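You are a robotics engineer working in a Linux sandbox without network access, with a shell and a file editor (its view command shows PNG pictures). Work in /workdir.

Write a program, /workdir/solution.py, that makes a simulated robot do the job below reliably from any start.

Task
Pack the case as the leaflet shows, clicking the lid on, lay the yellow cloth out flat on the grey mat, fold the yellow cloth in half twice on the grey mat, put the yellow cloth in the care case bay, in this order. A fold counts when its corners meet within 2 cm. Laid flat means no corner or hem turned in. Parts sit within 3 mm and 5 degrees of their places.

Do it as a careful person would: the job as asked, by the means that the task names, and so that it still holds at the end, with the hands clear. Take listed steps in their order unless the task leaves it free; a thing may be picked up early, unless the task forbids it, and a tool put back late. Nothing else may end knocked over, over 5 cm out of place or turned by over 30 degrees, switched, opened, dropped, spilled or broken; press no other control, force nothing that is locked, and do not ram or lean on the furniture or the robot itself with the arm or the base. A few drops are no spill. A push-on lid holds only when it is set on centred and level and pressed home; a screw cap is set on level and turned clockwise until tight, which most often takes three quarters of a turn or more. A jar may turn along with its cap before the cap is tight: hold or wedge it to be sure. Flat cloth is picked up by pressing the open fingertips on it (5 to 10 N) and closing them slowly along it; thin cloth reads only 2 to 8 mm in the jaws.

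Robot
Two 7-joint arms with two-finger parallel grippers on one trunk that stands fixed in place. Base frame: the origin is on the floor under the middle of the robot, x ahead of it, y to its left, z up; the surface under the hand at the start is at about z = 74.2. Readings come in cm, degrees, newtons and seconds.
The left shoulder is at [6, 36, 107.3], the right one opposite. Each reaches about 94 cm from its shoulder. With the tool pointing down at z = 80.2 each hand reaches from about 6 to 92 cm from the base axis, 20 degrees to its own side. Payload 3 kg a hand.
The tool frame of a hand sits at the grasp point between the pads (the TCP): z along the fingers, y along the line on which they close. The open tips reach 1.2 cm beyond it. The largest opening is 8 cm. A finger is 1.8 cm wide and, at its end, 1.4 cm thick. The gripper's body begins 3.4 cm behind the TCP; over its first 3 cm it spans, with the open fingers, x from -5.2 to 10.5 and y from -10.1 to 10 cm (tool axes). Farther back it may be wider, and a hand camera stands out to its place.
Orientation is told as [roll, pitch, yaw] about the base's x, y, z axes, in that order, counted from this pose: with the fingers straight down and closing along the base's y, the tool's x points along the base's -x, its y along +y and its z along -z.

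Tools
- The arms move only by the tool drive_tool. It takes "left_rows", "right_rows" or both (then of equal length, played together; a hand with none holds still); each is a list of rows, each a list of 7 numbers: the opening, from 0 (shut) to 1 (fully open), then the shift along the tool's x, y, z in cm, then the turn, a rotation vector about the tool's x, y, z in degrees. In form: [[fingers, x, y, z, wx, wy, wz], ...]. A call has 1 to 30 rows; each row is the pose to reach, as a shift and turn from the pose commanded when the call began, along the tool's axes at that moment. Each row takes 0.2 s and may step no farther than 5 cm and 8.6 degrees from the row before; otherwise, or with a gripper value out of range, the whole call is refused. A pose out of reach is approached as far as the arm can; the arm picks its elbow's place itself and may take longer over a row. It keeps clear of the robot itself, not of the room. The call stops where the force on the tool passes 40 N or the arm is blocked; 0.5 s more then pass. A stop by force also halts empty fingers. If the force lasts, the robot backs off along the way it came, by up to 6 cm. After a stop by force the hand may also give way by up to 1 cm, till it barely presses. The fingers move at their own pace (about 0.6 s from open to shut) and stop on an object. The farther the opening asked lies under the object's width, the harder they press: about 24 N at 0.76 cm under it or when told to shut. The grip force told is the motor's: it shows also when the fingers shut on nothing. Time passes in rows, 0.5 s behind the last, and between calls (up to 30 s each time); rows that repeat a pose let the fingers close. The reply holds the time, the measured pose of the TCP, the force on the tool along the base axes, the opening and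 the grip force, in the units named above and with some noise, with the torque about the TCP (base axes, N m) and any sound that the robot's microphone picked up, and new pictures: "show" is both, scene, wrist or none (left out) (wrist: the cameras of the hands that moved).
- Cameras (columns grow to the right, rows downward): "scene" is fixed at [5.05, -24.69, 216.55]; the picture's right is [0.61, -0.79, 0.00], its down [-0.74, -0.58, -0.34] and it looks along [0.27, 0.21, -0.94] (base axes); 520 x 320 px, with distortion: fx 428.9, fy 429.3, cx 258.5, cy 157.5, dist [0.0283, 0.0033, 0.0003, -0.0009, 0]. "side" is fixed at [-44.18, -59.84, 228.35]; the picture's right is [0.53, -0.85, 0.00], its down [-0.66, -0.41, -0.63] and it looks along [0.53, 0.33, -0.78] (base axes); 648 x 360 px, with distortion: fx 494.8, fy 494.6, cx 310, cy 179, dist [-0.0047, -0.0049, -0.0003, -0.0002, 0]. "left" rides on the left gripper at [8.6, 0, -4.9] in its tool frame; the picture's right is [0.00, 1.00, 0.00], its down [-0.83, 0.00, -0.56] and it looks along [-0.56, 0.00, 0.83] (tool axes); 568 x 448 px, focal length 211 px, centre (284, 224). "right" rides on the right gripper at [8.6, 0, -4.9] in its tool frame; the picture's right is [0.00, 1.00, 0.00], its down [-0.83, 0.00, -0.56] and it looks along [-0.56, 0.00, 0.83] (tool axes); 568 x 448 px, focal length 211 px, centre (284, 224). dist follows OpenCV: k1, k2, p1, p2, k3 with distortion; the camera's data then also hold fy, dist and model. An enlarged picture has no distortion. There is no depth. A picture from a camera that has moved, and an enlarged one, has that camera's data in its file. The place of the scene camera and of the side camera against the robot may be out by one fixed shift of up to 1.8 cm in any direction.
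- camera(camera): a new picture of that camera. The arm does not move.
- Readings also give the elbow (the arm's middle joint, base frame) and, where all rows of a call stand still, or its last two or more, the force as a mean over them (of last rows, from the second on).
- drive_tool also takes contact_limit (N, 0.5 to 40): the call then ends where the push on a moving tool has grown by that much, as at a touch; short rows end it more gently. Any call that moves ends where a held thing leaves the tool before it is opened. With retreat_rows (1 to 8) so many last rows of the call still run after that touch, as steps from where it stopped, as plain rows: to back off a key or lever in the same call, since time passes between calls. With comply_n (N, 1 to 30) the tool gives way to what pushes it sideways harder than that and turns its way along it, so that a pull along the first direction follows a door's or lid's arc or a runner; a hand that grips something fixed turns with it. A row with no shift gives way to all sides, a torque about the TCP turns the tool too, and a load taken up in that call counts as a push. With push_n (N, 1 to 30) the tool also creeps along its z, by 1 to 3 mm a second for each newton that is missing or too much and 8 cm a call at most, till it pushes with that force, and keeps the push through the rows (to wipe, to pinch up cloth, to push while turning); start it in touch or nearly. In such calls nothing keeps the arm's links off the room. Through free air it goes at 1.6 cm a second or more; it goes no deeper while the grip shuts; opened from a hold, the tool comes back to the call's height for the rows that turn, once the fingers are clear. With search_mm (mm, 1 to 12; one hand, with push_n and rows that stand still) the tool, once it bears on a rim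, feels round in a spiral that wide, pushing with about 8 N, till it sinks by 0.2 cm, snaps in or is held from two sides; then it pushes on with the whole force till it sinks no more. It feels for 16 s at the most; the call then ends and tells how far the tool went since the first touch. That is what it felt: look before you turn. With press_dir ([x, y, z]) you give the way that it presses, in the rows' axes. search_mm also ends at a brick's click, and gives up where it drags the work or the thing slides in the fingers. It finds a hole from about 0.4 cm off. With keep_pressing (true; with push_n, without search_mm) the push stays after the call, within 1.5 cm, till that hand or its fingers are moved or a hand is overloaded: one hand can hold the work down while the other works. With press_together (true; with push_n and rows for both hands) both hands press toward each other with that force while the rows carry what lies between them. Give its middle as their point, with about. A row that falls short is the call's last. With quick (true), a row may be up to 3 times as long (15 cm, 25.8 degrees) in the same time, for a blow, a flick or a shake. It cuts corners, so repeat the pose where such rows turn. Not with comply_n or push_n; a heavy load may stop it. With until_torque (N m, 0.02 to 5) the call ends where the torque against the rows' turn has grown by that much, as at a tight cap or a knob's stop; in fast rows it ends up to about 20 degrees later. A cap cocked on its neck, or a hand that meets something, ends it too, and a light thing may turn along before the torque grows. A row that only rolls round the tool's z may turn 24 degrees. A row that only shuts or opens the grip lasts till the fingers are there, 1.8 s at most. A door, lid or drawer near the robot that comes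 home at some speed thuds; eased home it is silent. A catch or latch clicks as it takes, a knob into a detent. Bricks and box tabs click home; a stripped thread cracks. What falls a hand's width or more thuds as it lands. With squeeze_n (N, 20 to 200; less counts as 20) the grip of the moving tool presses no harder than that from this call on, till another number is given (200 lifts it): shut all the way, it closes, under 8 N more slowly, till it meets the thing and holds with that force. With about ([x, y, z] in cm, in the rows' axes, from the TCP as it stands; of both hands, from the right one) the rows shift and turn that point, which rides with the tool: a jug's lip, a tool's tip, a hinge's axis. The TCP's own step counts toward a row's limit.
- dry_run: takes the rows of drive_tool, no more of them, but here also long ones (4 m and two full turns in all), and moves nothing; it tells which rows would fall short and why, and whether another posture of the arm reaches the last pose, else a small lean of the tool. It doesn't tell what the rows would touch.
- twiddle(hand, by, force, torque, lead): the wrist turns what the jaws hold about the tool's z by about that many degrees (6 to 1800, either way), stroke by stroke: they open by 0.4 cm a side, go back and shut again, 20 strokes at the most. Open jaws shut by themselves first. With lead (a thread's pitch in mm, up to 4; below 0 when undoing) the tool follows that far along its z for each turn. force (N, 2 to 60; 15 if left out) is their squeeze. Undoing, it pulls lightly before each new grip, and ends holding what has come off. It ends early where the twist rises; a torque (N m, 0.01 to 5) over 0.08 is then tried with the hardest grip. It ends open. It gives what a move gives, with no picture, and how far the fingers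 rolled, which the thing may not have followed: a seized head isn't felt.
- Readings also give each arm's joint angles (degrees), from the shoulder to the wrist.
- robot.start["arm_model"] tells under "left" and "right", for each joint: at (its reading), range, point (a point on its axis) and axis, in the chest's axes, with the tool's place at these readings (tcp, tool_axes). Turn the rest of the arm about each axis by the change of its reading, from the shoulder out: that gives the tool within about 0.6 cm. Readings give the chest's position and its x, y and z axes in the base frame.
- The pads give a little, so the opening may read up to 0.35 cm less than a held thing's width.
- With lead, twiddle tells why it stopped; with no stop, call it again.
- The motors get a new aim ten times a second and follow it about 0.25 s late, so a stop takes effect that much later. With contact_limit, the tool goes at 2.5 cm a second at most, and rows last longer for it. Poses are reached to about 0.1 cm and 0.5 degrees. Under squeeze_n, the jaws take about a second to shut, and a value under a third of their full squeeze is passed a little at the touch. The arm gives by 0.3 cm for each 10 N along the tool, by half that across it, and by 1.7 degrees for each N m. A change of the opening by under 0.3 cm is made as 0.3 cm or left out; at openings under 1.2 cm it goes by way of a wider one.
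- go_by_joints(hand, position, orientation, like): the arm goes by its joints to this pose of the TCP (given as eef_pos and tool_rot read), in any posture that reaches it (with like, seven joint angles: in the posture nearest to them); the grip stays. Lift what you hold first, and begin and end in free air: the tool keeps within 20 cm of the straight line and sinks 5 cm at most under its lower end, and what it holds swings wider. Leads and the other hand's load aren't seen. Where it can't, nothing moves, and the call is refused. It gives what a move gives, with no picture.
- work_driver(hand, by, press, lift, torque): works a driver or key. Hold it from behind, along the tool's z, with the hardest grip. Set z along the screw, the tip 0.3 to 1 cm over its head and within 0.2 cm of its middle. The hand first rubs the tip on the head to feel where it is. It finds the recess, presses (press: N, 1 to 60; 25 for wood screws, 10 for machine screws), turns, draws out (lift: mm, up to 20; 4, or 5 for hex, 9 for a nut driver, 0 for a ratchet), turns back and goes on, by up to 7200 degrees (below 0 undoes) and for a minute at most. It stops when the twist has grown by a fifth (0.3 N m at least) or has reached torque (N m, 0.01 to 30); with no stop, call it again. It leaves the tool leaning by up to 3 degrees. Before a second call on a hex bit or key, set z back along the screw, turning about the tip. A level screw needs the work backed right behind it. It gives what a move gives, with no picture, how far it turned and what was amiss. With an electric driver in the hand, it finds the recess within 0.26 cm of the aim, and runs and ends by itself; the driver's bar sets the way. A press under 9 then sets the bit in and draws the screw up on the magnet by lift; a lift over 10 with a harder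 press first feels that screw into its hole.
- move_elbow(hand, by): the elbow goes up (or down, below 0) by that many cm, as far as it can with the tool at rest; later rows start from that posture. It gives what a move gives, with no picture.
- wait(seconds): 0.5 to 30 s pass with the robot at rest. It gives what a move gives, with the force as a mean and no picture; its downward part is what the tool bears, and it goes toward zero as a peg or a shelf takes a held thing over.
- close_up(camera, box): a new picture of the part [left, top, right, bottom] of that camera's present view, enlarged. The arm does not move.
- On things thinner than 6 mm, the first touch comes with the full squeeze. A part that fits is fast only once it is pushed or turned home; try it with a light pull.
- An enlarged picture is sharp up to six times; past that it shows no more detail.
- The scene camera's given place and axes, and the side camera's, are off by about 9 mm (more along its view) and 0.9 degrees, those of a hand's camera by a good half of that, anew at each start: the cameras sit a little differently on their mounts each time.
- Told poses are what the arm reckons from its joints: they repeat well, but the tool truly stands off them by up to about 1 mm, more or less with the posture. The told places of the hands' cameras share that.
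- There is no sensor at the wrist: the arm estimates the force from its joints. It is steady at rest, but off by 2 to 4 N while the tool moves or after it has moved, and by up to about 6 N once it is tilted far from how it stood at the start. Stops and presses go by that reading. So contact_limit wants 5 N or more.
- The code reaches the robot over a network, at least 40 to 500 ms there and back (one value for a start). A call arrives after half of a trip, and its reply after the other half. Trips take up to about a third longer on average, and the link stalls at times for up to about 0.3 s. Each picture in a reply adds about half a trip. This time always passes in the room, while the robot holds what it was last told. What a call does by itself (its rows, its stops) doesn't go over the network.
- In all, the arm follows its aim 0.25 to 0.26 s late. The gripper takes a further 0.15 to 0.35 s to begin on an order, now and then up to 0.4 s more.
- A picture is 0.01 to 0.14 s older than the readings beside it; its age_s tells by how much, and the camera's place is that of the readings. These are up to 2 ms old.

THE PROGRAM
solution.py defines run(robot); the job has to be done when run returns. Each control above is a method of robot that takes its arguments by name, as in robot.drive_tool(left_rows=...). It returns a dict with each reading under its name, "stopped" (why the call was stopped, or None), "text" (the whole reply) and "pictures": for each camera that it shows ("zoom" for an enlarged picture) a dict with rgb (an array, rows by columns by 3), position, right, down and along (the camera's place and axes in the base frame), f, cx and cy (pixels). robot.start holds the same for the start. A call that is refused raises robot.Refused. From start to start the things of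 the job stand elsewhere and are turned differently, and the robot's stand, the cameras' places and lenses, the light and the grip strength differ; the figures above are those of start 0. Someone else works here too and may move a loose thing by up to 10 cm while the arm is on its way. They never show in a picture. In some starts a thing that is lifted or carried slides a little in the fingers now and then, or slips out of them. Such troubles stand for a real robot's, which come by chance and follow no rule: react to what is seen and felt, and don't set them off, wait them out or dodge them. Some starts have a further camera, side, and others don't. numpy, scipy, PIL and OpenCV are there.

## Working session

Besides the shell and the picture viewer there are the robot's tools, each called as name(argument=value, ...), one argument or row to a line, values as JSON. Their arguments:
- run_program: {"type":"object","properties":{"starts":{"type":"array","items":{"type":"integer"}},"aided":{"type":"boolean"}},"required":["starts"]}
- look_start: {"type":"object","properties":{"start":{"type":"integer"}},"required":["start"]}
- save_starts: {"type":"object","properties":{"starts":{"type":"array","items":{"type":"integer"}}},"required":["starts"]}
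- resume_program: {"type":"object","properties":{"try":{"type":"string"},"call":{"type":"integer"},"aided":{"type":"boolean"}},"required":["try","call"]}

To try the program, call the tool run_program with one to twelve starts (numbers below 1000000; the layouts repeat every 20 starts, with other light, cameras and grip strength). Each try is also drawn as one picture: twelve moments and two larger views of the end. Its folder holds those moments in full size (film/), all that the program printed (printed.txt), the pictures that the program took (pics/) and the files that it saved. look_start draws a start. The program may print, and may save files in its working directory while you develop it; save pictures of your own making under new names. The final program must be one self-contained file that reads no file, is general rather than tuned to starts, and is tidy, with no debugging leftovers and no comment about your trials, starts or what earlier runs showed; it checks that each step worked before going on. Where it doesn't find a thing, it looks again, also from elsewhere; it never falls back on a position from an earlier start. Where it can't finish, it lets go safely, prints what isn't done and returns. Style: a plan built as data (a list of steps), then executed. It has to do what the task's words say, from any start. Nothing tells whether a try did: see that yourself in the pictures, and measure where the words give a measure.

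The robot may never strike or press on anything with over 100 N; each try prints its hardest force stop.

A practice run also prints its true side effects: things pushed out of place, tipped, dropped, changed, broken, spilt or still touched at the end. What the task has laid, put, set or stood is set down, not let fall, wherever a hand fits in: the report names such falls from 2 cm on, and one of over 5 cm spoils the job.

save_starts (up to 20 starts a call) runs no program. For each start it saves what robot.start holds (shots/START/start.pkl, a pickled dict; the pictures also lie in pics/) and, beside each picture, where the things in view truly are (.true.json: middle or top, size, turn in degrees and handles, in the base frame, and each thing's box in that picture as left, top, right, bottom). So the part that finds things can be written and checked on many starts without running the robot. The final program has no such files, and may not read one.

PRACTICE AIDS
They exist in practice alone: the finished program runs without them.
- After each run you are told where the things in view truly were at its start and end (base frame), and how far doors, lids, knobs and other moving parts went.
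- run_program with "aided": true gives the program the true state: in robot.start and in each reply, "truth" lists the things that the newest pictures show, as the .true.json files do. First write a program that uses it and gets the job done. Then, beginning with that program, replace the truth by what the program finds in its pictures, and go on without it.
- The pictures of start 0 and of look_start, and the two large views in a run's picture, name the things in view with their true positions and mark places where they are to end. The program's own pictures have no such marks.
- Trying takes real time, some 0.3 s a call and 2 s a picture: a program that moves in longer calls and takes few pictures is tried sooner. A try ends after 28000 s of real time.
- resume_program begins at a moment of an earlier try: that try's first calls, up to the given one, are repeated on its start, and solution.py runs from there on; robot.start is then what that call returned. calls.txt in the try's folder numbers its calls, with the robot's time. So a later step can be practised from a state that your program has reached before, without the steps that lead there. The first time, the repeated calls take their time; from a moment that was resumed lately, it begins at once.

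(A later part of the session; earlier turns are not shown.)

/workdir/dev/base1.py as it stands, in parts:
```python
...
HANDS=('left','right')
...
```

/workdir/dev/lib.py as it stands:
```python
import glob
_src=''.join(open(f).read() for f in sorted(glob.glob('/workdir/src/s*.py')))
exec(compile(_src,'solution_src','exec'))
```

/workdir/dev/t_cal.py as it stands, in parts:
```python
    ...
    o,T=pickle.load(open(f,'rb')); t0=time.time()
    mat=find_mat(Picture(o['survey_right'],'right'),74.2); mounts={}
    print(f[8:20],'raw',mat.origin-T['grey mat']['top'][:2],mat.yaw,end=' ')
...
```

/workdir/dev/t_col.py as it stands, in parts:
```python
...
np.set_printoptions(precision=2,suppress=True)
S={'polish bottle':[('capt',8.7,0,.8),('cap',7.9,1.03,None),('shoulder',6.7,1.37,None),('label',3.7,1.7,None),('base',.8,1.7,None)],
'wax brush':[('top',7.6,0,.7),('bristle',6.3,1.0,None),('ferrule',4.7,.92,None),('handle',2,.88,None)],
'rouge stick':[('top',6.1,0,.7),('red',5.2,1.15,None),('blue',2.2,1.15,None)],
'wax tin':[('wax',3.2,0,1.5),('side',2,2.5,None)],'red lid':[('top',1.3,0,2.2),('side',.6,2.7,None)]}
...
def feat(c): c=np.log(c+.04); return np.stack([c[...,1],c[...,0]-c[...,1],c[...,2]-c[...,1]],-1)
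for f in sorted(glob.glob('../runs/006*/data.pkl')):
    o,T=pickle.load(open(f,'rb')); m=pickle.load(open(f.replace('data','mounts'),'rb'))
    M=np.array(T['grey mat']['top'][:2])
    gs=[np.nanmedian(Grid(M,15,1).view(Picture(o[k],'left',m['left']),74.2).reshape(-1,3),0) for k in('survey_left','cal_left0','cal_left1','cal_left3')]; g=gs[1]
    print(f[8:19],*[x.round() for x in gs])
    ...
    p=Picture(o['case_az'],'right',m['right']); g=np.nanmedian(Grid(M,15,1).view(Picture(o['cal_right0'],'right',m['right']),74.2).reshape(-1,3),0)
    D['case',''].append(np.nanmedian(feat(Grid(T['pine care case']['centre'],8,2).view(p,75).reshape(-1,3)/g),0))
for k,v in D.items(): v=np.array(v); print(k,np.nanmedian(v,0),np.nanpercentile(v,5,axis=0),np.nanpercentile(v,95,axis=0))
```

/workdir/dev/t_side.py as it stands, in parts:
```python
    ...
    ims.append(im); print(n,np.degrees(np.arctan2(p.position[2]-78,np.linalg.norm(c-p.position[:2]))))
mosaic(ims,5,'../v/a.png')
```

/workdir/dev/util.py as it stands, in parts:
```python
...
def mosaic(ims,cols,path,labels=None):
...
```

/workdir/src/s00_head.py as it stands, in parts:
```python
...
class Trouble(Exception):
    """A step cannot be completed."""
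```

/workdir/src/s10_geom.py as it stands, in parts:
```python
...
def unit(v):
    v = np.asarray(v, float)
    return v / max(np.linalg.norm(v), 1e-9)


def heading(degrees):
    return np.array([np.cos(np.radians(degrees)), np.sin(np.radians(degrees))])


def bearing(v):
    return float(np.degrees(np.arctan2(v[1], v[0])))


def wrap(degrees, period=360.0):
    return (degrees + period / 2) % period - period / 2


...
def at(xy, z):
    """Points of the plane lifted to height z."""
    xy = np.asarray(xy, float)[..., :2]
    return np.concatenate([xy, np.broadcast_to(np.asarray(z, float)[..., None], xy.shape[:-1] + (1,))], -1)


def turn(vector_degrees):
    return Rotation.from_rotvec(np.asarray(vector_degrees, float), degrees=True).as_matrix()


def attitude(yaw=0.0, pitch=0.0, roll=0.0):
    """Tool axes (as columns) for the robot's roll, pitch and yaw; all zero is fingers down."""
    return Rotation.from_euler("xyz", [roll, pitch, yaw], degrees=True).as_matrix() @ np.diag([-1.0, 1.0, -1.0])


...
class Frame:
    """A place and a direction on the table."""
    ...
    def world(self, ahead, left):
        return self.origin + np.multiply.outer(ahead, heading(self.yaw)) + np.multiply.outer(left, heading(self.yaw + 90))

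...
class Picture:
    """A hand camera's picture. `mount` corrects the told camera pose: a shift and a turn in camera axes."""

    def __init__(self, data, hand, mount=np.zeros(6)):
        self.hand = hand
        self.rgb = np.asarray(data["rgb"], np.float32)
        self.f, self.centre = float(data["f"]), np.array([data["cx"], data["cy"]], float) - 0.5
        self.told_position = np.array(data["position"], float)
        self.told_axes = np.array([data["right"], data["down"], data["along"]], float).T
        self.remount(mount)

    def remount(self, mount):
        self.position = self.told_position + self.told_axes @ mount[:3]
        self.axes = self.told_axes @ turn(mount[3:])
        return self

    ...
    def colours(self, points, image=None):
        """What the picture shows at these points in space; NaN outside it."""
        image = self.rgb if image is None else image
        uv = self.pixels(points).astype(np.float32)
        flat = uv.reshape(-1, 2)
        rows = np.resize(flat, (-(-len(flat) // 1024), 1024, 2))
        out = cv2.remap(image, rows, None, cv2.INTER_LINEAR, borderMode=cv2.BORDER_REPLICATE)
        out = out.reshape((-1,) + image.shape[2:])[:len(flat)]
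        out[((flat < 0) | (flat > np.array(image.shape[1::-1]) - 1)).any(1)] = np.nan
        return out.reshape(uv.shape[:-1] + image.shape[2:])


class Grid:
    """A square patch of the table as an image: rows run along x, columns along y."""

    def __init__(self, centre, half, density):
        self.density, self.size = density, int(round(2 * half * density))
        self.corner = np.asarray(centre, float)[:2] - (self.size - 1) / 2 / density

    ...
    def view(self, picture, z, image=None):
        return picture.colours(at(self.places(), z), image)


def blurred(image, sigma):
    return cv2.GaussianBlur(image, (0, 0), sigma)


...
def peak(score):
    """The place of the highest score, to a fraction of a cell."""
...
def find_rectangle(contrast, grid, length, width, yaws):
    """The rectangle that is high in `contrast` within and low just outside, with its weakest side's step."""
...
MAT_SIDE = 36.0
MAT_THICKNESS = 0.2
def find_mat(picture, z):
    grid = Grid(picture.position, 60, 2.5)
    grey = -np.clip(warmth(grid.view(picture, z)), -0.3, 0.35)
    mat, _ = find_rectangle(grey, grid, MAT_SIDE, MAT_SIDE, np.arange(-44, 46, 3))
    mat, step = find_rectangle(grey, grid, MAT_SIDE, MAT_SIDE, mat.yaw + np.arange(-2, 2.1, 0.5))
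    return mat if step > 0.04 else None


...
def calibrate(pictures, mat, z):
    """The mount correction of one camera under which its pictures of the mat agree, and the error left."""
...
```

```bash
cd /workdir/src; python3 - <<'EOF'
s=open('s10_geom.py').read()
s=s.replace('''    def __init__(self, data, hand, mount=np.zeros(6)):
        self.hand = hand
        self.rgb = np.asarray(data["rgb"], np.float32)
''','''    def __init__(self, data, mount=np.zeros(6), grey=np.full(3, 120.0)):
        self.rgb = np.asarray(data["rgb"], np.float32) * (120 / grey).astype(np.float32)
''').replace('''"""A hand camera's picture. `mount` corrects the told camera pose: a shift and a turn in camera axes."""''',
'''"""A hand camera's picture.

    `mount` corrects the told camera pose by a shift and a turn in camera axes.
    `grey` is the mat's colour in this camera and sets the white balance.
    """''')
s=s.replace('''        return out.reshape(uv.shape[:-1] + image.shape[2:])
''','''        return out.reshape(uv.shape[:-1] + image.shape[2:])

    def tones(self):
        """Per pixel, as logarithms: brightness against the mat, red against green, blue against green."""
        red, green, blue = np.moveaxis(np.log(blurred(self.rgb, 0.7) / 120 + 0.04), -1, 0)
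        return np.dstack([green, red - green, blue - green])
''')
open('s10_geom.py','w').write(s)
EOF
cat > s20_parts.py <<'EOF'
# ---------------------------------------------------------------- the parts and the case

# Each colour as (middle, spread) of Picture.tones.
COLOURS = {
    "black": ((-0.90, 0.05, -0.05), (0.40, 0.07, 0.09)),
    "bristle": ((-0.70, 0.08, -0.06), (0.30, 0.06, 0.07)),
    "green": ((-0.45, -0.42, -0.22), (0.45, 0.16, 0.12)),
    "cream": ((0.15, 0.06, -0.11), (0.30, 0.06, 0.08)),
    "brass": ((-0.55, 0.33, -0.60), (0.35, 0.08, 0.17)),
    "beech": ((-0.35, 0.23, -0.38), (0.35, 0.05, 0.11)),
    "rouge": ((-0.60, 0.60, -0.15), (0.45, 0.13, 0.12)),
    "blue": ((-0.50, -0.35, 0.30), (0.50, 0.20, 0.17)),
    "wax": ((0.38, 0.14, -0.54), (0.25, 0.07, 0.16)),
    "red": ((-0.40, 0.66, -0.14), (0.55, 0.20, 0.14)),
}


def likeness(tones, colour):
    middle, spread = COLOURS[colour]
    return np.exp(-0.25 * (((tones - middle) / spread) ** 2).sum(-1)).astype(np.float32)


@dataclass(frozen=True)
class Part:
    """A round part standing on its foot."""
    name: str
    profile: tuple  # (height, radius) from the foot up
    top: str        # the colour of its top
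    bands: tuple    # (from, to, colour) up its side
    rings: tuple    # heights at which an edge runs round it
    grip: float     # height of the grasp point

    @property
    def height(self):
        return self.profile[-1][0]

    @property
    def radius(self):
        return max(r for _, r in self.profile)

    def radius_at(self, height):
        return np.interp(height, *zip(*self.profile), left=0.0, right=0.0)

    @property
    def grip_width(self):
        return 2 * float(self.radius_at(self.grip - 0.6))


TIN = Part("wax tin", ((0, 2.5), (3.45, 2.5), (3.6, 2.45)), "wax", (), (3.6,), 3.4)
LID = Part("red lid", ((0, 2.7), (1.15, 2.7), (1.3, 2.55)), "red", (), (0.05, 1.15), 1.4)
BOTTLE = Part("polish bottle", ((0, 1.7), (6.2, 1.7), (7.2, 1.03), (8.6, 1.03), (8.7, 0.95)), "black",
              ((1.7, 5.6, "cream"), (5.7, 7.1, "green")), (1.6, 5.65, 7.2, 8.6), 6.0)
ROUGE = Part("rouge stick", ((0, 1.15), (5.8, 1.15), (6.1, 0.95)), "rouge",
             ((0.4, 4.2, "blue"),), (0.25, 4.3, 5.8), 5.4)
BRUSH = Part("wax brush", ((0, 0.88), (4.1, 0.88), (4.11, 0.92), (5.4, 0.92), (7.15, 1.15), (7.6, 0.9)), "bristle",
             ((0.3, 4.0, "beech"), (4.2, 5.3, "brass"), (5.6, 7.1, "bristle")), (0.05, 4.1, 5.4, 7.15), 4.9)
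PARTS = (TIN, LID, BOTTLE, ROUGE, BRUSH)

CASE_LENGTH, CASE_WIDTH, CASE_HEIGHT = 29.0, 24.0, 3.4
CASE_FLOOR, CASE_RACK = 0.6, 2.05  # heights over the table of its floor and of the rack with the holes
BAY_MIDDLE = -3.9
HOLE_ROW = 9.97
HOLES = {BOTTLE: (8.6, 1.79), TIN: (2.03, 2.59), ROUGE: (-4.06, 1.25), BRUSH: (-8.92, 0.98)}  # (to the left, radius)


def standing_score(part, picture, tones, places, floor):
    """How well the colours fit the part standing at each place, and how much the picture tells there."""
    towards = picture.position[:2] - places
    distance = np.linalg.norm(towards, axis=-1, keepdims=True) + 1e-6
    towards = towards / distance
    across = np.stack([-towards[..., 1], towards[..., 0]], -1)

    def seen(image, spots):
        values = [picture.colours(at(places + r * (np.cos(a) * towards + np.sin(a) * across), floor + h), image)
                  for h, r, a in spots]
        return np.mean(values, 0)

    image = likeness(tones, part.top)
    radius = part.profile[-1][1]
    inside = seen(image, [(part.height, radius * k, a) for k in (0.35, 0.8) for a in np.arange(0, 6.2, np.pi / 4)])
    rim = float(part.radius_at(part.height - 0.5)) + 0.55
    outside = seen(image, [(part.height - 0.2, rim, a) for a in np.linspace(1.5, 2 * np.pi - 1.5, 7)])
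    score, weight = inside - outside, np.ones(inside.shape)
    slant = np.clip(distance[..., 0] / (picture.position[2] - floor - part.height / 2) / 0.4, 0, 1) ** 2
    for low, high, colour in part.bands:
        spots = [(h, part.radius_at(h), a) for h in np.linspace(low, high, 5)[1:-1] for a in (-0.6, 0, 0.6)]
        score = score + slant * seen(likeness(tones, colour), spots) / np.sqrt(len(part.bands))
        weight = weight + slant / np.sqrt(len(part.bands))
    return np.nan_to_num(score), np.where(np.isnan(score), 0, weight)


def find_standing(part, pictures, centre, half, floor, taken=()):
    """The place within `half` of `centre` where the part seems to stand, and its score from 0 to 1."""
    grid = Grid(centre, half, 3)
    places = grid.places()
    scores, weights = zip(*(standing_score(part, p, p.tones(), places, floor) for p in pictures))
    score = sum(scores) / (sum(weights) + 0.15 * len(pictures))
    for other, xy in taken:
        score[np.linalg.norm(places - xy[:2], axis=-1) < other.radius + part.radius - 0.3] = 0
    cell, best = peak(score)
    return grid.places(cell), best


def outline(part, foot, axis, eye):
    """Visible edge points of the part and the direction of the edge at each, in the part's own axes."""
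    sideways = unit(np.cross(axis, eye - foot))
    axes = np.stack([np.cross(sideways, axis), sideways, axis], 1)
    eye = (eye - foot) @ axes
    points, tangents = [], []
    for height in part.rings:
        angles = np.arange(0, 2 * np.pi, 0.1 if len(part.rings) < 3 else 0.2)
        points.append(at(part.radius_at(height) * np.stack([np.cos(angles), np.sin(angles)], 1), height))
        tangents.append(at(np.stack([-np.sin(angles), np.cos(angles)], 1), 0.0))
    heights = np.arange(0.3, part.height - 0.2, 0.25)
    radii = part.radius_at(heights)
    grazing = np.arccos(np.clip(radii / max(eye[0], 1e-6), -1, 1))
    for side in (1, -1):
        points.append(at(radii[:, None] * np.stack([np.cos(grazing), side * np.sin(grazing)], 1), heights))
        tangents.append(np.tile(UP, (len(heights), 1)))
    points, tangents = np.concatenate(points), np.concatenate(tangents)
    rays = (eye - points) / np.linalg.norm(eye - points, axis=1, keepdims=True)
    path = points[:, None] + rays[:, None] * np.arange(0.15, 9, 0.15)[None, :, None]
    hidden = (np.linalg.norm(path[..., :2], axis=-1) < part.radius_at(path[..., 2]) - 0.03).any(1)
    return points[~hidden] @ axes.T, tangents[~hidden] @ axes.T


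def edge_offsets(picture, tones, points, tangents, reach):
    """For each edge point: its pixel, the normal there, and the way along it to the strongest edge within `reach` cm."""
    pixels = picture.pixels(points)
    along = picture.pixels(points + 0.01 * tangents) - pixels
    normals = np.stack([-along[:, 1], along[:, 0]], 1) / np.linalg.norm(along, axis=1, keepdims=True)
    scale = picture.f / np.linalg.norm(points - picture.position, axis=1).mean()
    steps = np.arange(-np.ceil(reach * scale) - 3, np.ceil(reach * scale) + 3.1, 0.5)
    uv = (pixels[:, None] + steps[None, :, None] * normals[:, None]).astype(np.float32)
    lines = cv2.remap(tones, uv, None, cv2.INTER_LINEAR, borderMode=cv2.BORDER_REPLICATE) * [1, 2, 2]
    strength = np.linalg.norm(ndimage.gaussian_filter1d(lines, 2.5, axis=1, order=1), axis=-1)
    strength *= np.exp(-0.5 * (steps / (reach * scale + 1)) ** 2)
    best = strength[:, 4:-4].argmax(1) + 4
    return pixels, normals, steps[best], strength.max(1), scale


def fit_edges(picture, model, guess, reaches, stiffness=0.0):
    """Adjusts `guess` until the edges of model(guess) lie on the picture's; also gives the share that do."""
    tones, start = picture.tones(), np.array(guess, float)
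    guess = start
    for reach in reaches:
        place = model(guess)
        pixels, normals, offsets, strength, scale = edge_offsets(picture, tones, *place(guess), reach)
        weights = np.clip(strength / 0.012, 0, 1)

        def misses(trial):
            return (((picture.pixels(place(trial)[0]) - pixels) * normals).sum(1) - offsets) / scale

        guess = optimize.least_squares(lambda t: np.r_[weights * misses(t), stiffness * (t - start)], guess,
                                       loss="cauchy", f_scale=max(0.025, reach / 5)).x
    return guess, float(np.mean((np.abs(misses(guess)) < 0.05) & (weights > 0.4)))


def fit_standing(part, picture, xy, floor):
    """The exact place of a standing part near `xy`, and the share of its edges that were found."""
    def model(near):
        points, tangents = outline(part, at(near, floor), UP, picture.position)
        return lambda trial: (points + at(trial, floor), tangents)

    return fit_edges(picture, model, xy, (0.5, 0.3, 0.15, 0.1))


def find_case(picture, table):
    """The case's frame, with `ahead` pointing from the bay to the holes."""
    grid = Grid(picture.position, 55, 2.5)
    tones = grid.view(picture, table + CASE_HEIGHT, picture.tones())
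    pine = np.clip(tones[..., 0], -0.3, 0.2) * 2 - np.clip(np.abs(tones[..., 2] + 0.3) * 4 - 0.4, 0, 1)
    case, _ = find_rectangle(pine, grid, CASE_LENGTH, CASE_WIDTH, np.arange(-90, 90, 3))
    case, step = find_rectangle(pine, grid, CASE_LENGTH, CASE_WIDTH, case.yaw + np.arange(-2, 2.1, 0.5))
    if step < 0.1:
        return None

    def hole_darkness(frame):
        ring = heading(np.arange(0, 360, 30)).T
        shade = [picture.colours(at(frame.world(HOLE_ROW, left) + np.multiply.outer([r * 0.7, r + 0.5], ring),
                                    table + CASE_RACK)).mean((1, 2)) for left, r in HOLES.values()]
        return np.nansum([outer - inner for inner, outer in shade])

    return max((Frame(case.origin, case.yaw + flip) for flip in (0, 180)), key=hole_darkness)


def fit_holes(picture, case, table, parts):
    """The case's exact frame from the rims of these parts' holes, and the share of the rims that was found."""
    angles = np.arange(0, 360, 6)
    ring = heading(angles).T
    left = np.concatenate([np.full(len(angles), HOLES[part][0]) for part in parts])
    rims = np.concatenate([HOLES[part][1] * ring for part in parts])
    tangents = at(np.tile(heading(angles + 90).T, (len(parts), 1)), 0.0)

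    def place(trial):
        return at(Frame(trial[:2], trial[2]).world(0.0, left) + rims, table + CASE_RACK), tangents

    row = case.world(HOLE_ROW, 0.0)
    fitted, share = fit_edges(picture, lambda _: place, [*row, case.yaw], (0.5, 0.3, 0.15, 0.08, 0.08),
                              np.array([0, 0, 0.01 if len(parts) > 2 else 1.0]))
    return Frame(fitted[:2] - HOLE_ROW * heading(fitted[2]), float(fitted[2])), share


EOF
cd ../dev; cat > t_parts.py <<'EOF'
from lib import *
import pickle,glob,time
np.set_printoptions(precision=2,suppress=True)
for f in sorted(glob.glob('../runs/006*/data.pkl')):
    o,T=pickle.load(open(f,'rb')); m=pickle.load(open(f.replace('data','mounts'),'rb')); t0=time.time()
    M=np.array(T['grey mat']['top'][:2])
    g={h:np.nanmedian(Grid(M,15,1).view(Picture(o[f'cal_{h}0'],m[h]),74.2).reshape(-1,3),0) for h in HANDS}
    pics=[Picture(o[k],m['left'],g['left']) for k in('parts','survey_left')]
    print(f[8:19],end=' '); taken=[]
    for part in (BOTTLE,LID,TIN,ROUGE,BRUSH):
        c=np.array(T[part.name]['centre'][:2])
        xy,s=find_standing(part,pics,M+[-5,33],26,74,taken)
        _,s2=find_standing(part,pics,M+[-5,33],26,74,taken+[(TIN,xy)])
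        taken.append((part,xy))
        p=Picture(o['pre_'+part.name],m['left'],g['left'])
        xy2,s3=find_standing(part,[p],xy,5,74)
        x,sh=fit_standing(part,p,xy2,74)
        print(part.name[-3:],'%.1f %.2f/%.2f %.2f'%(np.linalg.norm(xy-c),s,s2,s3),x-c,'%.2f|'%sh,end=' ')
    C=np.array(T['pine care case']['centre'][:2])
    case=find_case(Picture(o['survey_right'],m['right'],g['right']),74)
    print('\n     case',case.origin-C,case.yaw,end=' ')
    for k in('case_az','case_b'):
        c2,sh=fit_holes(Picture(o[k],m['right'],g['right']),case,74,list(HOLES)); print(c2.origin-C,'%.2f %.2f'%(c2.yaw,sh),end=' ')
    print('%.1fs'%(time.time()-t0))
EOF
python3 t_parts.py
```

```text
006_start11 tle 0.2 0.55/0.30 0.59 [ 0.01 -0.08] 0.89| lid 8.5 0.33/0.29 0.28 [ 5.42 -6.87] 0.32| tin 0.2 0.65/0.32 0.47 [ 0.08 -0.14] 0.89| ick 1.4 0.22/0.15 0.75 [ 0.1  -0.09] 0.92| ush 0.1 0.53/0.35 0.77 [ 0.01 -0.06] 0.78| 
     case [-0.7  -0.16] 0.0 [ 0.08 -0.04] 0.17 0.90 [-0.69 -0.34] 1.02 0.43 5.4s
006_start17 tle 0.2 0.48/0.33 0.80 [-0.07  0.07] 0.78| lid 0.3 0.68/0.34 0.58 [-0.01  0.1 ] 0.98| tin 0.1 0.56/0.42 0.61 [0.01 0.05] 0.90| ick 0.1 0.73/0.16 0.71 [-0.04  0.06] 0.88| ush 0.1 0.69/0.33 0.76 [-0.04  0.05] 0.86| 
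     case [-0.64 -0.39] 1.5 [0.02 0.07] -0.18 0.84 [0.   0.15] -0.31 0.81 4.9s
006_start18 tle 0.2 0.48/0.30 0.72 [-0.11  0.01] 0.84| lid 24.0 0.40/0.17 0.00 [18.76 -9.27] 0.24| tin 0.1 0.54/0.39 0.59 [-0.14 -0.  ] 0.88| ick 1.1 0.25/0.10 0.80 [-0.08 -0.02] 0.88| ush 0.1 0.59/0.31 0.77 [-0.13 -0.01] 0.83| 
     case [0.2  2.26] 0.0 [0.28 2.38] -0.46 0.26 [0.22 2.36] 0.01 0.28 5.5s
006_start2/ tle 16.2 0.35/0.31 0.00 [  8.38 -14.84] 0.23| lid 0.6 0.24/0.23 0.47 [-0.07  0.12] 0.98| tin 0.1 0.79/0.31 0.57 [-0.09  0.06] 0.92| ick 0.2 0.72/0.10 0.80 [-0.07  0.1 ] 0.92| ush 25.7 0.34/0.33 0.00 [21.82 -7.3 ] 0.18| 
     case [-0.63 -0.23] 0.0 [-0.07  0.02] -0.17 0.83 [-0.07  0.03] -0.30 0.70 4.5s
006_start25 tle 0.2 0.65/0.31 0.80 [-0.13  0.04] 0.86| lid 18.3 0.29/0.19 0.00 [7.55 8.82] 0.16| tin 0.1 0.72/0.30 0.66 [-0.16  0.03] 0.90| ick 14.0 0.11/0.10 0.00 [-13.85 -15.52] 0.00| ush 0.2 0.56/0.34 0.77 [-0.18  0.09] 0.73| 
     case [-0.21 -0.27] -1.5 [-0.05 -0.04] 0.13 0.81 [-0.03  0.01] -0.04 0.85 4.8s
006_start3/ tle 0.2 0.76/0.45 0.85 [0.01 0.08] 0.86| lid 8.6 0.24/0.14 0.10 [2.11 3.88] 0.20| tin 0.0 0.60/0.44 0.53 [0.02 0.09] 0.90| ick 29.1 0.11/0.10 0.00 [-15.8  -31.77] 0.00| ush 0.0 0.59/0.35 0.77 [-0.06  0.01] 0.85| 
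     case [-0.12 -0.27] 0.0 [-0.03  0.08] -0.32 0.88 [-0.07  0.15] -0.52 0.86 4.8s
006_start7/ tle 0.3 0.46/0.32 0.79 [ 0.1  -0.02] 0.77| lid 0.4 0.57/0.25 0.45 [0.08 0.01] 0.97| tin 0.2 0.60/0.38 0.64 [ 0.11 -0.01] 0.90| ick 0.1 0.65/0.10 0.85 [0.05 0.04] 0.92| ush 0.0 0.61/0.31 0.75 [0.02 0.04] 0.87| 
     case [-0.44 -0.16] 0.0 [0.02 0.07] -0.02 0.81 [-0.02  0.08] -0.09 0.78 5.1s
006_start8/ tle 0.1 0.60/0.32 0.75 [ 0.12 -0.15] 0.75| lid 0.4 0.40/0.22 0.40 [-0.03 -0.21] 0.92| tin 0.2 0.71/0.36 0.50 [ 0.03 -0.06] 0.75| ick 0.2 0.66/0.09 0.79 [ 0.13 -0.08] 0.91| ush 0.0 0.65/0.31 0.72 [ 0.05 -0.12] 0.68| 
     case [-0.36 -0.48] 1.0 [ 0.05 -0.26] 0.66 0.77 [ 0.05 -0.3 ] 0.74 0.79 5.5s
```

```bash
cd /workdir/dev; python3 - <<'EOF'
from lib import *
from util import mosaic
import pickle
np.set_printoptions(precision=2,suppress=True)
ims=[]
for s in (2,3,18,25):
    f=f'../runs/006_start{s}/data.pkl'
    o,T=pickle.load(open(f,'rb')); m=pickle.load(open(f.replace('data','mounts'),'rb'))
    M=np.array(T['grey mat']['top'][:2])
    g=np.nanmedian(Grid(M,15,1).view(Picture(o['cal_left0'],m['left']),74.2).reshape(-1,3),0)
    ims.append(cv2.resize(o['parts']['rgb'],None,fx=.7,fy=.7,interpolation=cv2.INTER_AREA))
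    for k in('parts','survey_left'):
        p=Picture(o[k],m['left'],g)
        print(s,k,[p.colours(at(T[x.name]['centre'],74+x.height),p.tones()) for x in PARTS])
ims.append(cv2.resize(pickle.load(open('../runs/006_start18/data.pkl','rb'))[0]['survey_right']['rgb'],None,fx=.7,fy=.7,interpolation=cv2.INTER_AREA))
mosaic(ims,3,'../v/a.png')
EOF
```

```text
2 parts [array([ 0.36,  0.13, -0.49], dtype=float32), array([-0.01,  0.41, -0.02], dtype=float32), array([-0.28, -0.02,  0.01], dtype=float32), array([-0.58,  0.59, -0.17], dtype=float32), array([-0.77,  0.08, -0.11], dtype=float32)]
2 survey_left [array([ 0.34,  0.13, -0.51], dtype=float32), array([ 0.03,  0.4 , -0.03], dtype=float32), array([-0.35, -0.01,  0.01], dtype=float32), array([-0.5 ,  0.6 , -0.15], dtype=float32), array([-0.66,  0.1 , -0.09], dtype=float32)]
3 parts [array([ 0.55,  0.11, -0.44], dtype=float32), array([0.18, 0.33, 0.01], dtype=float32), array([-0.62,  0.02, -0.01], dtype=float32), array([-0.41,  0.59, -0.14], dtype=float32), array([-0.64,  0.09, -0.07], dtype=float32)]
3 survey_left [array([ 0.52,  0.09, -0.36], dtype=float32), array([ 0.08,  0.36, -0.  ], dtype=float32), array([-0.71,  0.04, -0.02], dtype=float32), array([-0.49,  0.59, -0.13], dtype=float32), array([-0.68,  0.09, -0.08], dtype=float32)]
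18 parts [array([ 0.59,  0.07, -0.38], dtype=float32), array([ 0.13,  0.38, -0.01], dtype=float32), array([-0.26,  0.01,  0.01], dtype=float32), array([-0.35,  0.6 , -0.15], dtype=float32), array([-0.57,  0.1 , -0.09], dtype=float32)]
18 survey_left [array([ 0.58,  0.08, -0.47], dtype=float32), array([ 0.17,  0.38, -0.01], dtype=float32), array([-0.29,  0.01,  0.01], dtype=float32), array([-0.56,  0.62, -0.18], dtype=float32), array([-0.54,  0.1 , -0.09], dtype=float32)]
25 parts [array([ 0.5 ,  0.12, -0.45], dtype=float32), array([ 0.11,  0.4 , -0.01], dtype=float32), array([-0.54,  0.02,  0.01], dtype=float32), array([-0.44,  0.59, -0.13], dtype=float32), array([-0.59,  0.09, -0.07], dtype=float32)]
25 survey_left [array([ 0.5 ,  0.12, -0.46], dtype=float32), array([0.23, 0.32, 0.  ], dtype=float32), array([-0.51,  0.02,  0.01], dtype=float32), array([-0.42,  0.59, -0.13], dtype=float32), array([-0.56,  0.1 , -0.07], dtype=float32)]
```

View /workdir/v/a.png

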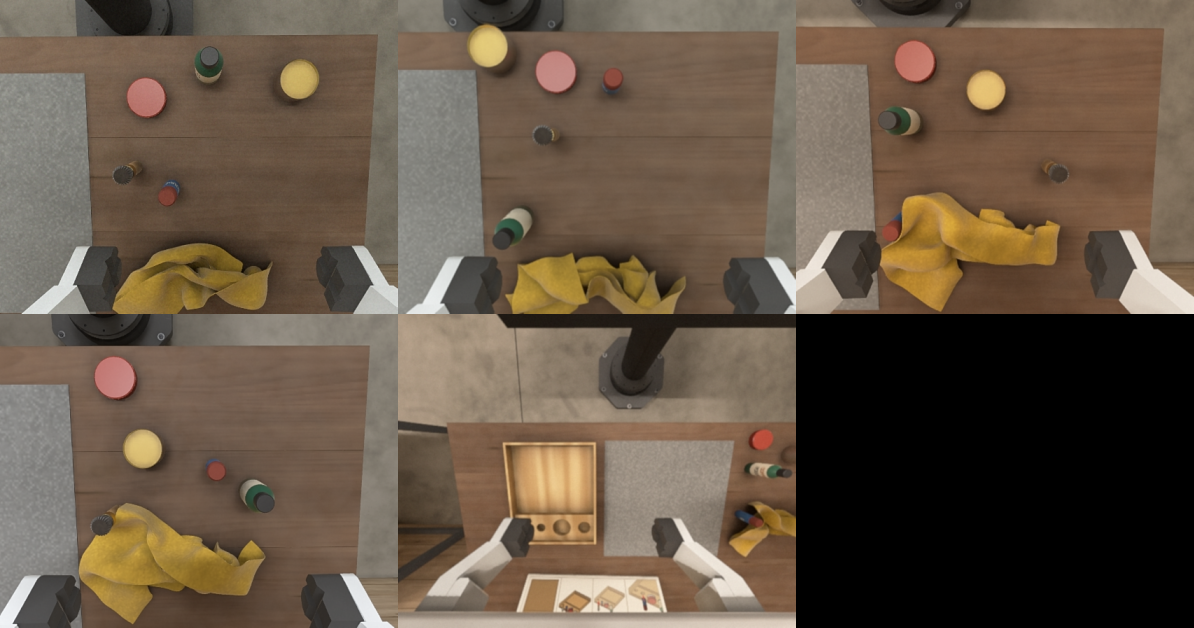

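```bash
cd /workdir/src; python3 - <<'EOF'
s=open('s10_geom.py').read()
s=s.replace('''    def tones(self):''','''    def hide(self, corners, margin):
        """Blanks the convex solid with these corners, widened by `margin` degrees."""
        mask = np.zeros(self.rgb.shape[:2], np.uint8)
        hull = cv2.convexHull(np.clip(self.pixels(corners), -2e4, 2e4).round().astype(np.int32))
        cv2.fillConvexPoly(mask, hull, 1)
        cv2.polylines(mask, [hull], True, 1, 1 + int(2 * self.f * np.radians(margin)))
        self.rgb[mask > 0] = np.nan

    def tones(self):''')
s=s.replace('''def blurred(''','''def box_corners(xs, ys, zs):
    return np.array([(x, y, z) for x in xs for y in ys for z in zs], float)


def blurred(''')
open('s10_geom.py','w').write(s)
s=open('s20_parts.py').read()
i=s.index('# Each colour as'); j=s.index('@dataclass(frozen')
s=s[:i]+'''# Each colour as (middle, spread) of Picture.tones; further entries are the same colour under glare.
COLOURS = {
    "black": [((-0.90, 0.05, -0.05), (0.40, 0.07, 0.09)), ((-0.40, 0.00, 0.01), (0.16, 0.05, 0.05))],
    "bristle": [((-0.70, 0.08, -0.06), (0.30, 0.06, 0.07))],
    "green": [((-0.45, -0.42, -0.22), (0.45, 0.16, 0.12))],
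    "cream": [((0.15, 0.06, -0.11), (0.30, 0.06, 0.08))],
    "brass": [((-0.55, 0.33, -0.60), (0.35, 0.08, 0.17))],
    "beech": [((-0.35, 0.23, -0.38), (0.35, 0.05, 0.11))],
    "rouge": [((-0.60, 0.60, -0.15), (0.45, 0.12, 0.12))],
    "blue": [((-0.50, -0.35, 0.30), (0.50, 0.20, 0.17))],
    "wax": [((0.38, 0.14, -0.54), (0.25, 0.07, 0.16)), ((0.58, 0.08, -0.38), (0.15, 0.05, 0.09))],
    "red": [((-0.60, 0.77, -0.18), (0.45, 0.13, 0.12)), ((-0.20, 0.55, -0.08), (0.30, 0.10, 0.08)),
            ((0.12, 0.36, -0.01), (0.22, 0.08, 0.06))],
    "pine": [((0.25, 0.16, -0.30), (0.30, 0.07, 0.09))],
}


def likeness(tones, colour):
    misfit = np.min([(((tones - middle) / spread) ** 2).sum(-1) for middle, spread in COLOURS[colour]], 0)
    return np.exp(-0.25 * misfit).astype(np.float32)


'''+s[j:]
s=s.replace('''    rays = (eye - points) / np.linalg.norm(eye - points, axis=1, keepdims=True)
    path = points[:, None] + rays[:, None] * np.arange(0.15, 9, 0.15)[None, :, None]
    hidden = (np.linalg.norm(path[..., :2], axis=-1) < part.radius_at(path[..., 2]) - 0.03).any(1)
    return points[~hidden] @ axes.T, tangents[~hidden] @ axes.T
''','''    shown = ~behind(part, points, eye, -0.03)
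    return points[shown], tangents[shown], axes
''')
s=s.replace('''def outline(part, foot, axis, eye):
    """Visible edge points of the part and the direction of the edge at each, in the part's own axes."""''','''def behind(part, points, eye, margin):
    """Which points the part hides from the eye; all are given from its foot, along its own axes."""
    rays = (eye - points) / np.linalg.norm(eye - points, axis=1, keepdims=True)
    path = points[:, None] + rays[:, None] * np.arange(0.15, 12, 0.15)[None, :, None]
    radii = part.radius_at(path[..., 2])
    return ((np.linalg.norm(path[..., :2], axis=-1) < radii + margin) & (radii > 0)).any(1)


def outline(part, foot, axis, eye):
    """Visible edge points of the part and the direction of the edge at each, in its own axes; and those axes."""''')
s=s.replace('''    strength = np.linalg.norm(ndimage.gaussian_filter1d(lines, 2.5, axis=1, order=1), axis=-1)
''','''    strength = np.linalg.norm(ndimage.gaussian_filter1d(lines, 2.5, axis=1, order=1), axis=-1)
    shown = np.isfinite(strength).all(1) & ((pixels > 2) & (pixels < np.array(tones.shape[1::-1]) - 3)).all(1)
    strength[~shown] = 0
''').replace("steps[best], strength.max(1), scale","steps[best], strength.max(1), shown, scale").replace("offsets, strength, scale = edge_offsets","offsets, strength, shown, scale = edge_offsets")
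s=s.replace('''    return guess, float(np.mean((np.abs(misses(guess)) < 0.05) & (weights > 0.4)))''','''    return guess, float(np.sum((np.abs(misses(guess)) < 0.05) & (weights > 0.4)) / max(shown.sum(), 0.4 * len(shown)))''')
s=s.replace('''        points, tangents = outline(part, at(near, floor), UP, picture.position)
        return lambda trial: (points + at(trial, floor), tangents)
''','''        points, tangents, axes = outline(part, at(near, floor), UP, picture.position)
        return lambda trial: (points @ axes.T + at(trial, floor), tangents @ axes.T)
''')
i=s.index('def find_case')
s=s[:i]+'''def fit_held(part, picture, tcp, tool):
    """Foot and axis of a part in the fingers, and the share of its edges found. It can slide and swing between them."""
    def lie(trial):
        axis = tool @ turn([0, trial[2] * 10, 0]) @ -UP
        return tcp + tool @ [trial[0], 0, trial[1]] - part.grip * axis, axis

    def model(near):
        points, tangents, axes = outline(part, *lie(near), picture.position)

        def place(trial):
            turned = turn(tool[:, 1] * (trial[2] - near[2]) * 10) @ axes
            return points @ turned.T + lie(trial)[0], tangents @ turned.T
        return place

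    fitted, share = fit_edges(picture, model, np.zeros(3), (0.3, 0.15, 0.08), 0.15)
    if share < 0.7:
        guesses = [(0, slide, swing) for slide in (0, 0.5, 1.0) for swing in (-1.6, -0.8, 0, 0.8, 1.6)]
        fitted, share = max([(fitted, share)] + [fit_edges(picture, model, g, (0.4, 0.2, 0.1), 0.05) for g in guesses],
                            key=lambda result: result[1])
    return *lie(fitted), share


def find_case(picture, table):
    """The case's rough frame, with `ahead` pointing from the bay to the holes."""
    grid = Grid(picture.position, 55, 2.5)
    pine = likeness(grid.view(picture, table + CASE_HEIGHT - 1, picture.tones()), "pine")
    case, step = find_rectangle(pine, grid, CASE_LENGTH, CASE_WIDTH, np.arange(-90, 90, 3))
    if step < 0.1:
        return None
    return max((find_holes(picture, Frame(case.origin, case.yaw + flip), table, list(HOLES), 3.0, 6) for flip in (0, 180)),
               key=lambda result: result[1])[0]


def find_holes(picture, case, table, parts, shift, swing):
    """The frame near `case` in which these parts' holes look darkest against their rims, and by how much."""
    shade = picture.tones()[..., 0].copy()
    grid = Grid(case.world(HOLE_ROW, 0.0), shift, 5)
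    ring = heading(np.arange(0, 360, 20)).T
    best = (case, -np.inf)
    for yaw in case.yaw + np.arange(-swing, swing + 0.1, 1.5):
        steps = []
        for left, radius in (HOLES[part] for part in parts):
            centres = (grid.places() + left * heading(yaw + 90))[:, :, None]
            inner, outer = (picture.colours(at(centres + r * ring, table + CASE_RACK), shade)
                            for r in (radius - 0.2, radius + 0.2))
            steps.append(np.clip(np.nan_to_num(outer - inner), -0.2, 0.2).mean(-1))
        cell, score = peak(np.mean(steps, 0))
        if score > best[1]:
            best = (Frame(grid.places(cell) - HOLE_ROW * heading(yaw), float(yaw)), score)
    return best


def fit_holes(picture, case, table, parts, standing=()):
    """The case's exact frame from the rims of these parts' holes, and the share of the rims that was found.

    `standing` lists (part, foot) of upright parts that may hide some of the rims.
    """
    angles = np.arange(0, 360, 6)
    left = np.concatenate([np.full(len(angles), HOLES[part][0]) for part in parts])
    rims = np.concatenate([HOLES[part][1] * heading(angles).T for part in parts])
    tangents = at(np.tile(heading(angles + 90).T, (len(parts), 1)), 0.0)

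    def points(trial):
        return at(Frame(trial[:2], trial[2]).world(0.0, left) + rims, table + CASE_RACK)

    def model(near):
        shown = np.ones(len(rims), bool)
        for part, foot in standing:
            shown &= ~behind(part, points(near) - foot, picture.position - foot, 0.2)
        shown |= shown.sum() < 10
        return lambda trial: (points(trial)[shown], tangents[shown])

    fitted, share = fit_edges(picture, model, [*case.world(HOLE_ROW, 0.0), case.yaw], (0.3, 0.15, 0.08, 0.08),
                              np.array([0, 0, 0.01 if len(parts) > 2 else 1.0]))
    return Frame(fitted[:2] - HOLE_ROW * heading(fitted[2]), float(fitted[2])), share


'''
open('s20_parts.py','w').write(s)
EOF
cat > s40_rig.py <<'EOF'
# ---------------------------------------------------------------- the arms

TIP = 1.2                                       # the fingertips reach this far beyond the TCP
CAMERA_PLACE = np.array([8.6, 0.0, -4.9])       # in tool axes
CAMERA_AXES = np.array([[0.0, -0.83, -0.56], [1.0, 0.0, 0.0], [0.0, -0.56, 0.83]])
PICTURE_SIZE = np.array([568, 448])
FOCAL_LENGTH = 211.0
REACH = 75.0                                    # from the shoulder, on the level, with the fingers down
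SIDE = {"left": 1, "right": -1}


def pose(xy, z, yaw=0.0, pitch=0.0, roll=0.0):
    return np.array([xy[0], xy[1], z, yaw, pitch, roll], float)


def raised(place, z):
    return np.r_[place[:2], z, place[3:]]


class Rig:
    """Both arms and their cameras. A pose is [x, y, z, yaw, pitch, roll] of the TCP."""

    def __init__(self, robot):
        self.robot = robot
        self.state = robot.start
        chest = np.array(self.state["chest position"])
        self.shoulder = {h: (chest + self.state["arm_model"][h]["point"][1])[:2] for h in HANDS}
        self.opening = {h: 8.0 for h in HANDS}
        self.mount = {h: np.zeros(6) for h in HANDS}
        self.grey = {h: np.full(3, 120.0) for h in HANDS}

    # readings

    def pose(self, hand):
        roll, pitch, yaw = self.state[hand + "_tool_rot"]
        position = self.state[hand + "_eef_pos"]
        return pose(position, position[2], self.wrist_yaw(hand, position, yaw), pitch, roll)

    def width(self, hand):
        return self.state[hand + "_width"]

    def force(self, hand):
        return np.array(self.state[hand + "_contact_force"])

    def stretch(self, hand, xy):
        return np.linalg.norm(np.asarray(xy)[..., :2] - self.shoulder[hand], axis=-1)

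    def easy_yaw(self, hand, xy):
        """The yaw in the middle of the wrist's range."""
        return bearing(np.asarray(xy[:2]) - self.shoulder[hand]) - 45 * SIDE[hand]

    def wrist_yaw(self, hand, xy, yaw, period=360.0):
        """Of the yaws that equal this one up to `period`, the one nearest the middle of the wrist's range."""
        middle = self.easy_yaw(hand, xy)
        return middle + wrap(yaw - middle, period)

    # moves

    def play(self, tracks, **options):
        """Drives the hands through these poses, one per row. Returns why it stopped early, or None."""
        base = {hand: self.pose(hand) for hand in tracks}
        done, total = 0, len(next(iter(tracks.values())))
        while done < total:
            count = min(30, total - done)
            for hand, track in tracks.items():
                turned = np.linalg.norm(np.array(track[done:done + count])[:, 3:] - base[hand][3:], axis=1)
                count = min(count, max(1, int(np.argmax(np.r_[turned, np.inf] > 120))))
            rows = {}
            for hand, track in tracks.items():
                axes = attitude(*base[hand][3:])
                rows[hand + "_rows"] = [
                    [self.opening[hand] / 8, *((p[:3] - base[hand][:3]) @ axes).tolist(),
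                     *Rotation.from_matrix(axes.T @ attitude(*p[3:])).as_rotvec(degrees=True).tolist()]
                    for p in track[done:done + count]]
                base[hand] = track[done + count - 1]
            self.state = self.robot.drive_tool(**rows, **options)
            if self.state["stopped"]:
                return self.state["stopped"]
            done += count
        return None

    def move(self, paths, step=4.0, rest=0, smooth=False, **options):
        """Moves the hands together through their waypoints, by at most `step` cm a row, and rests for some rows."""
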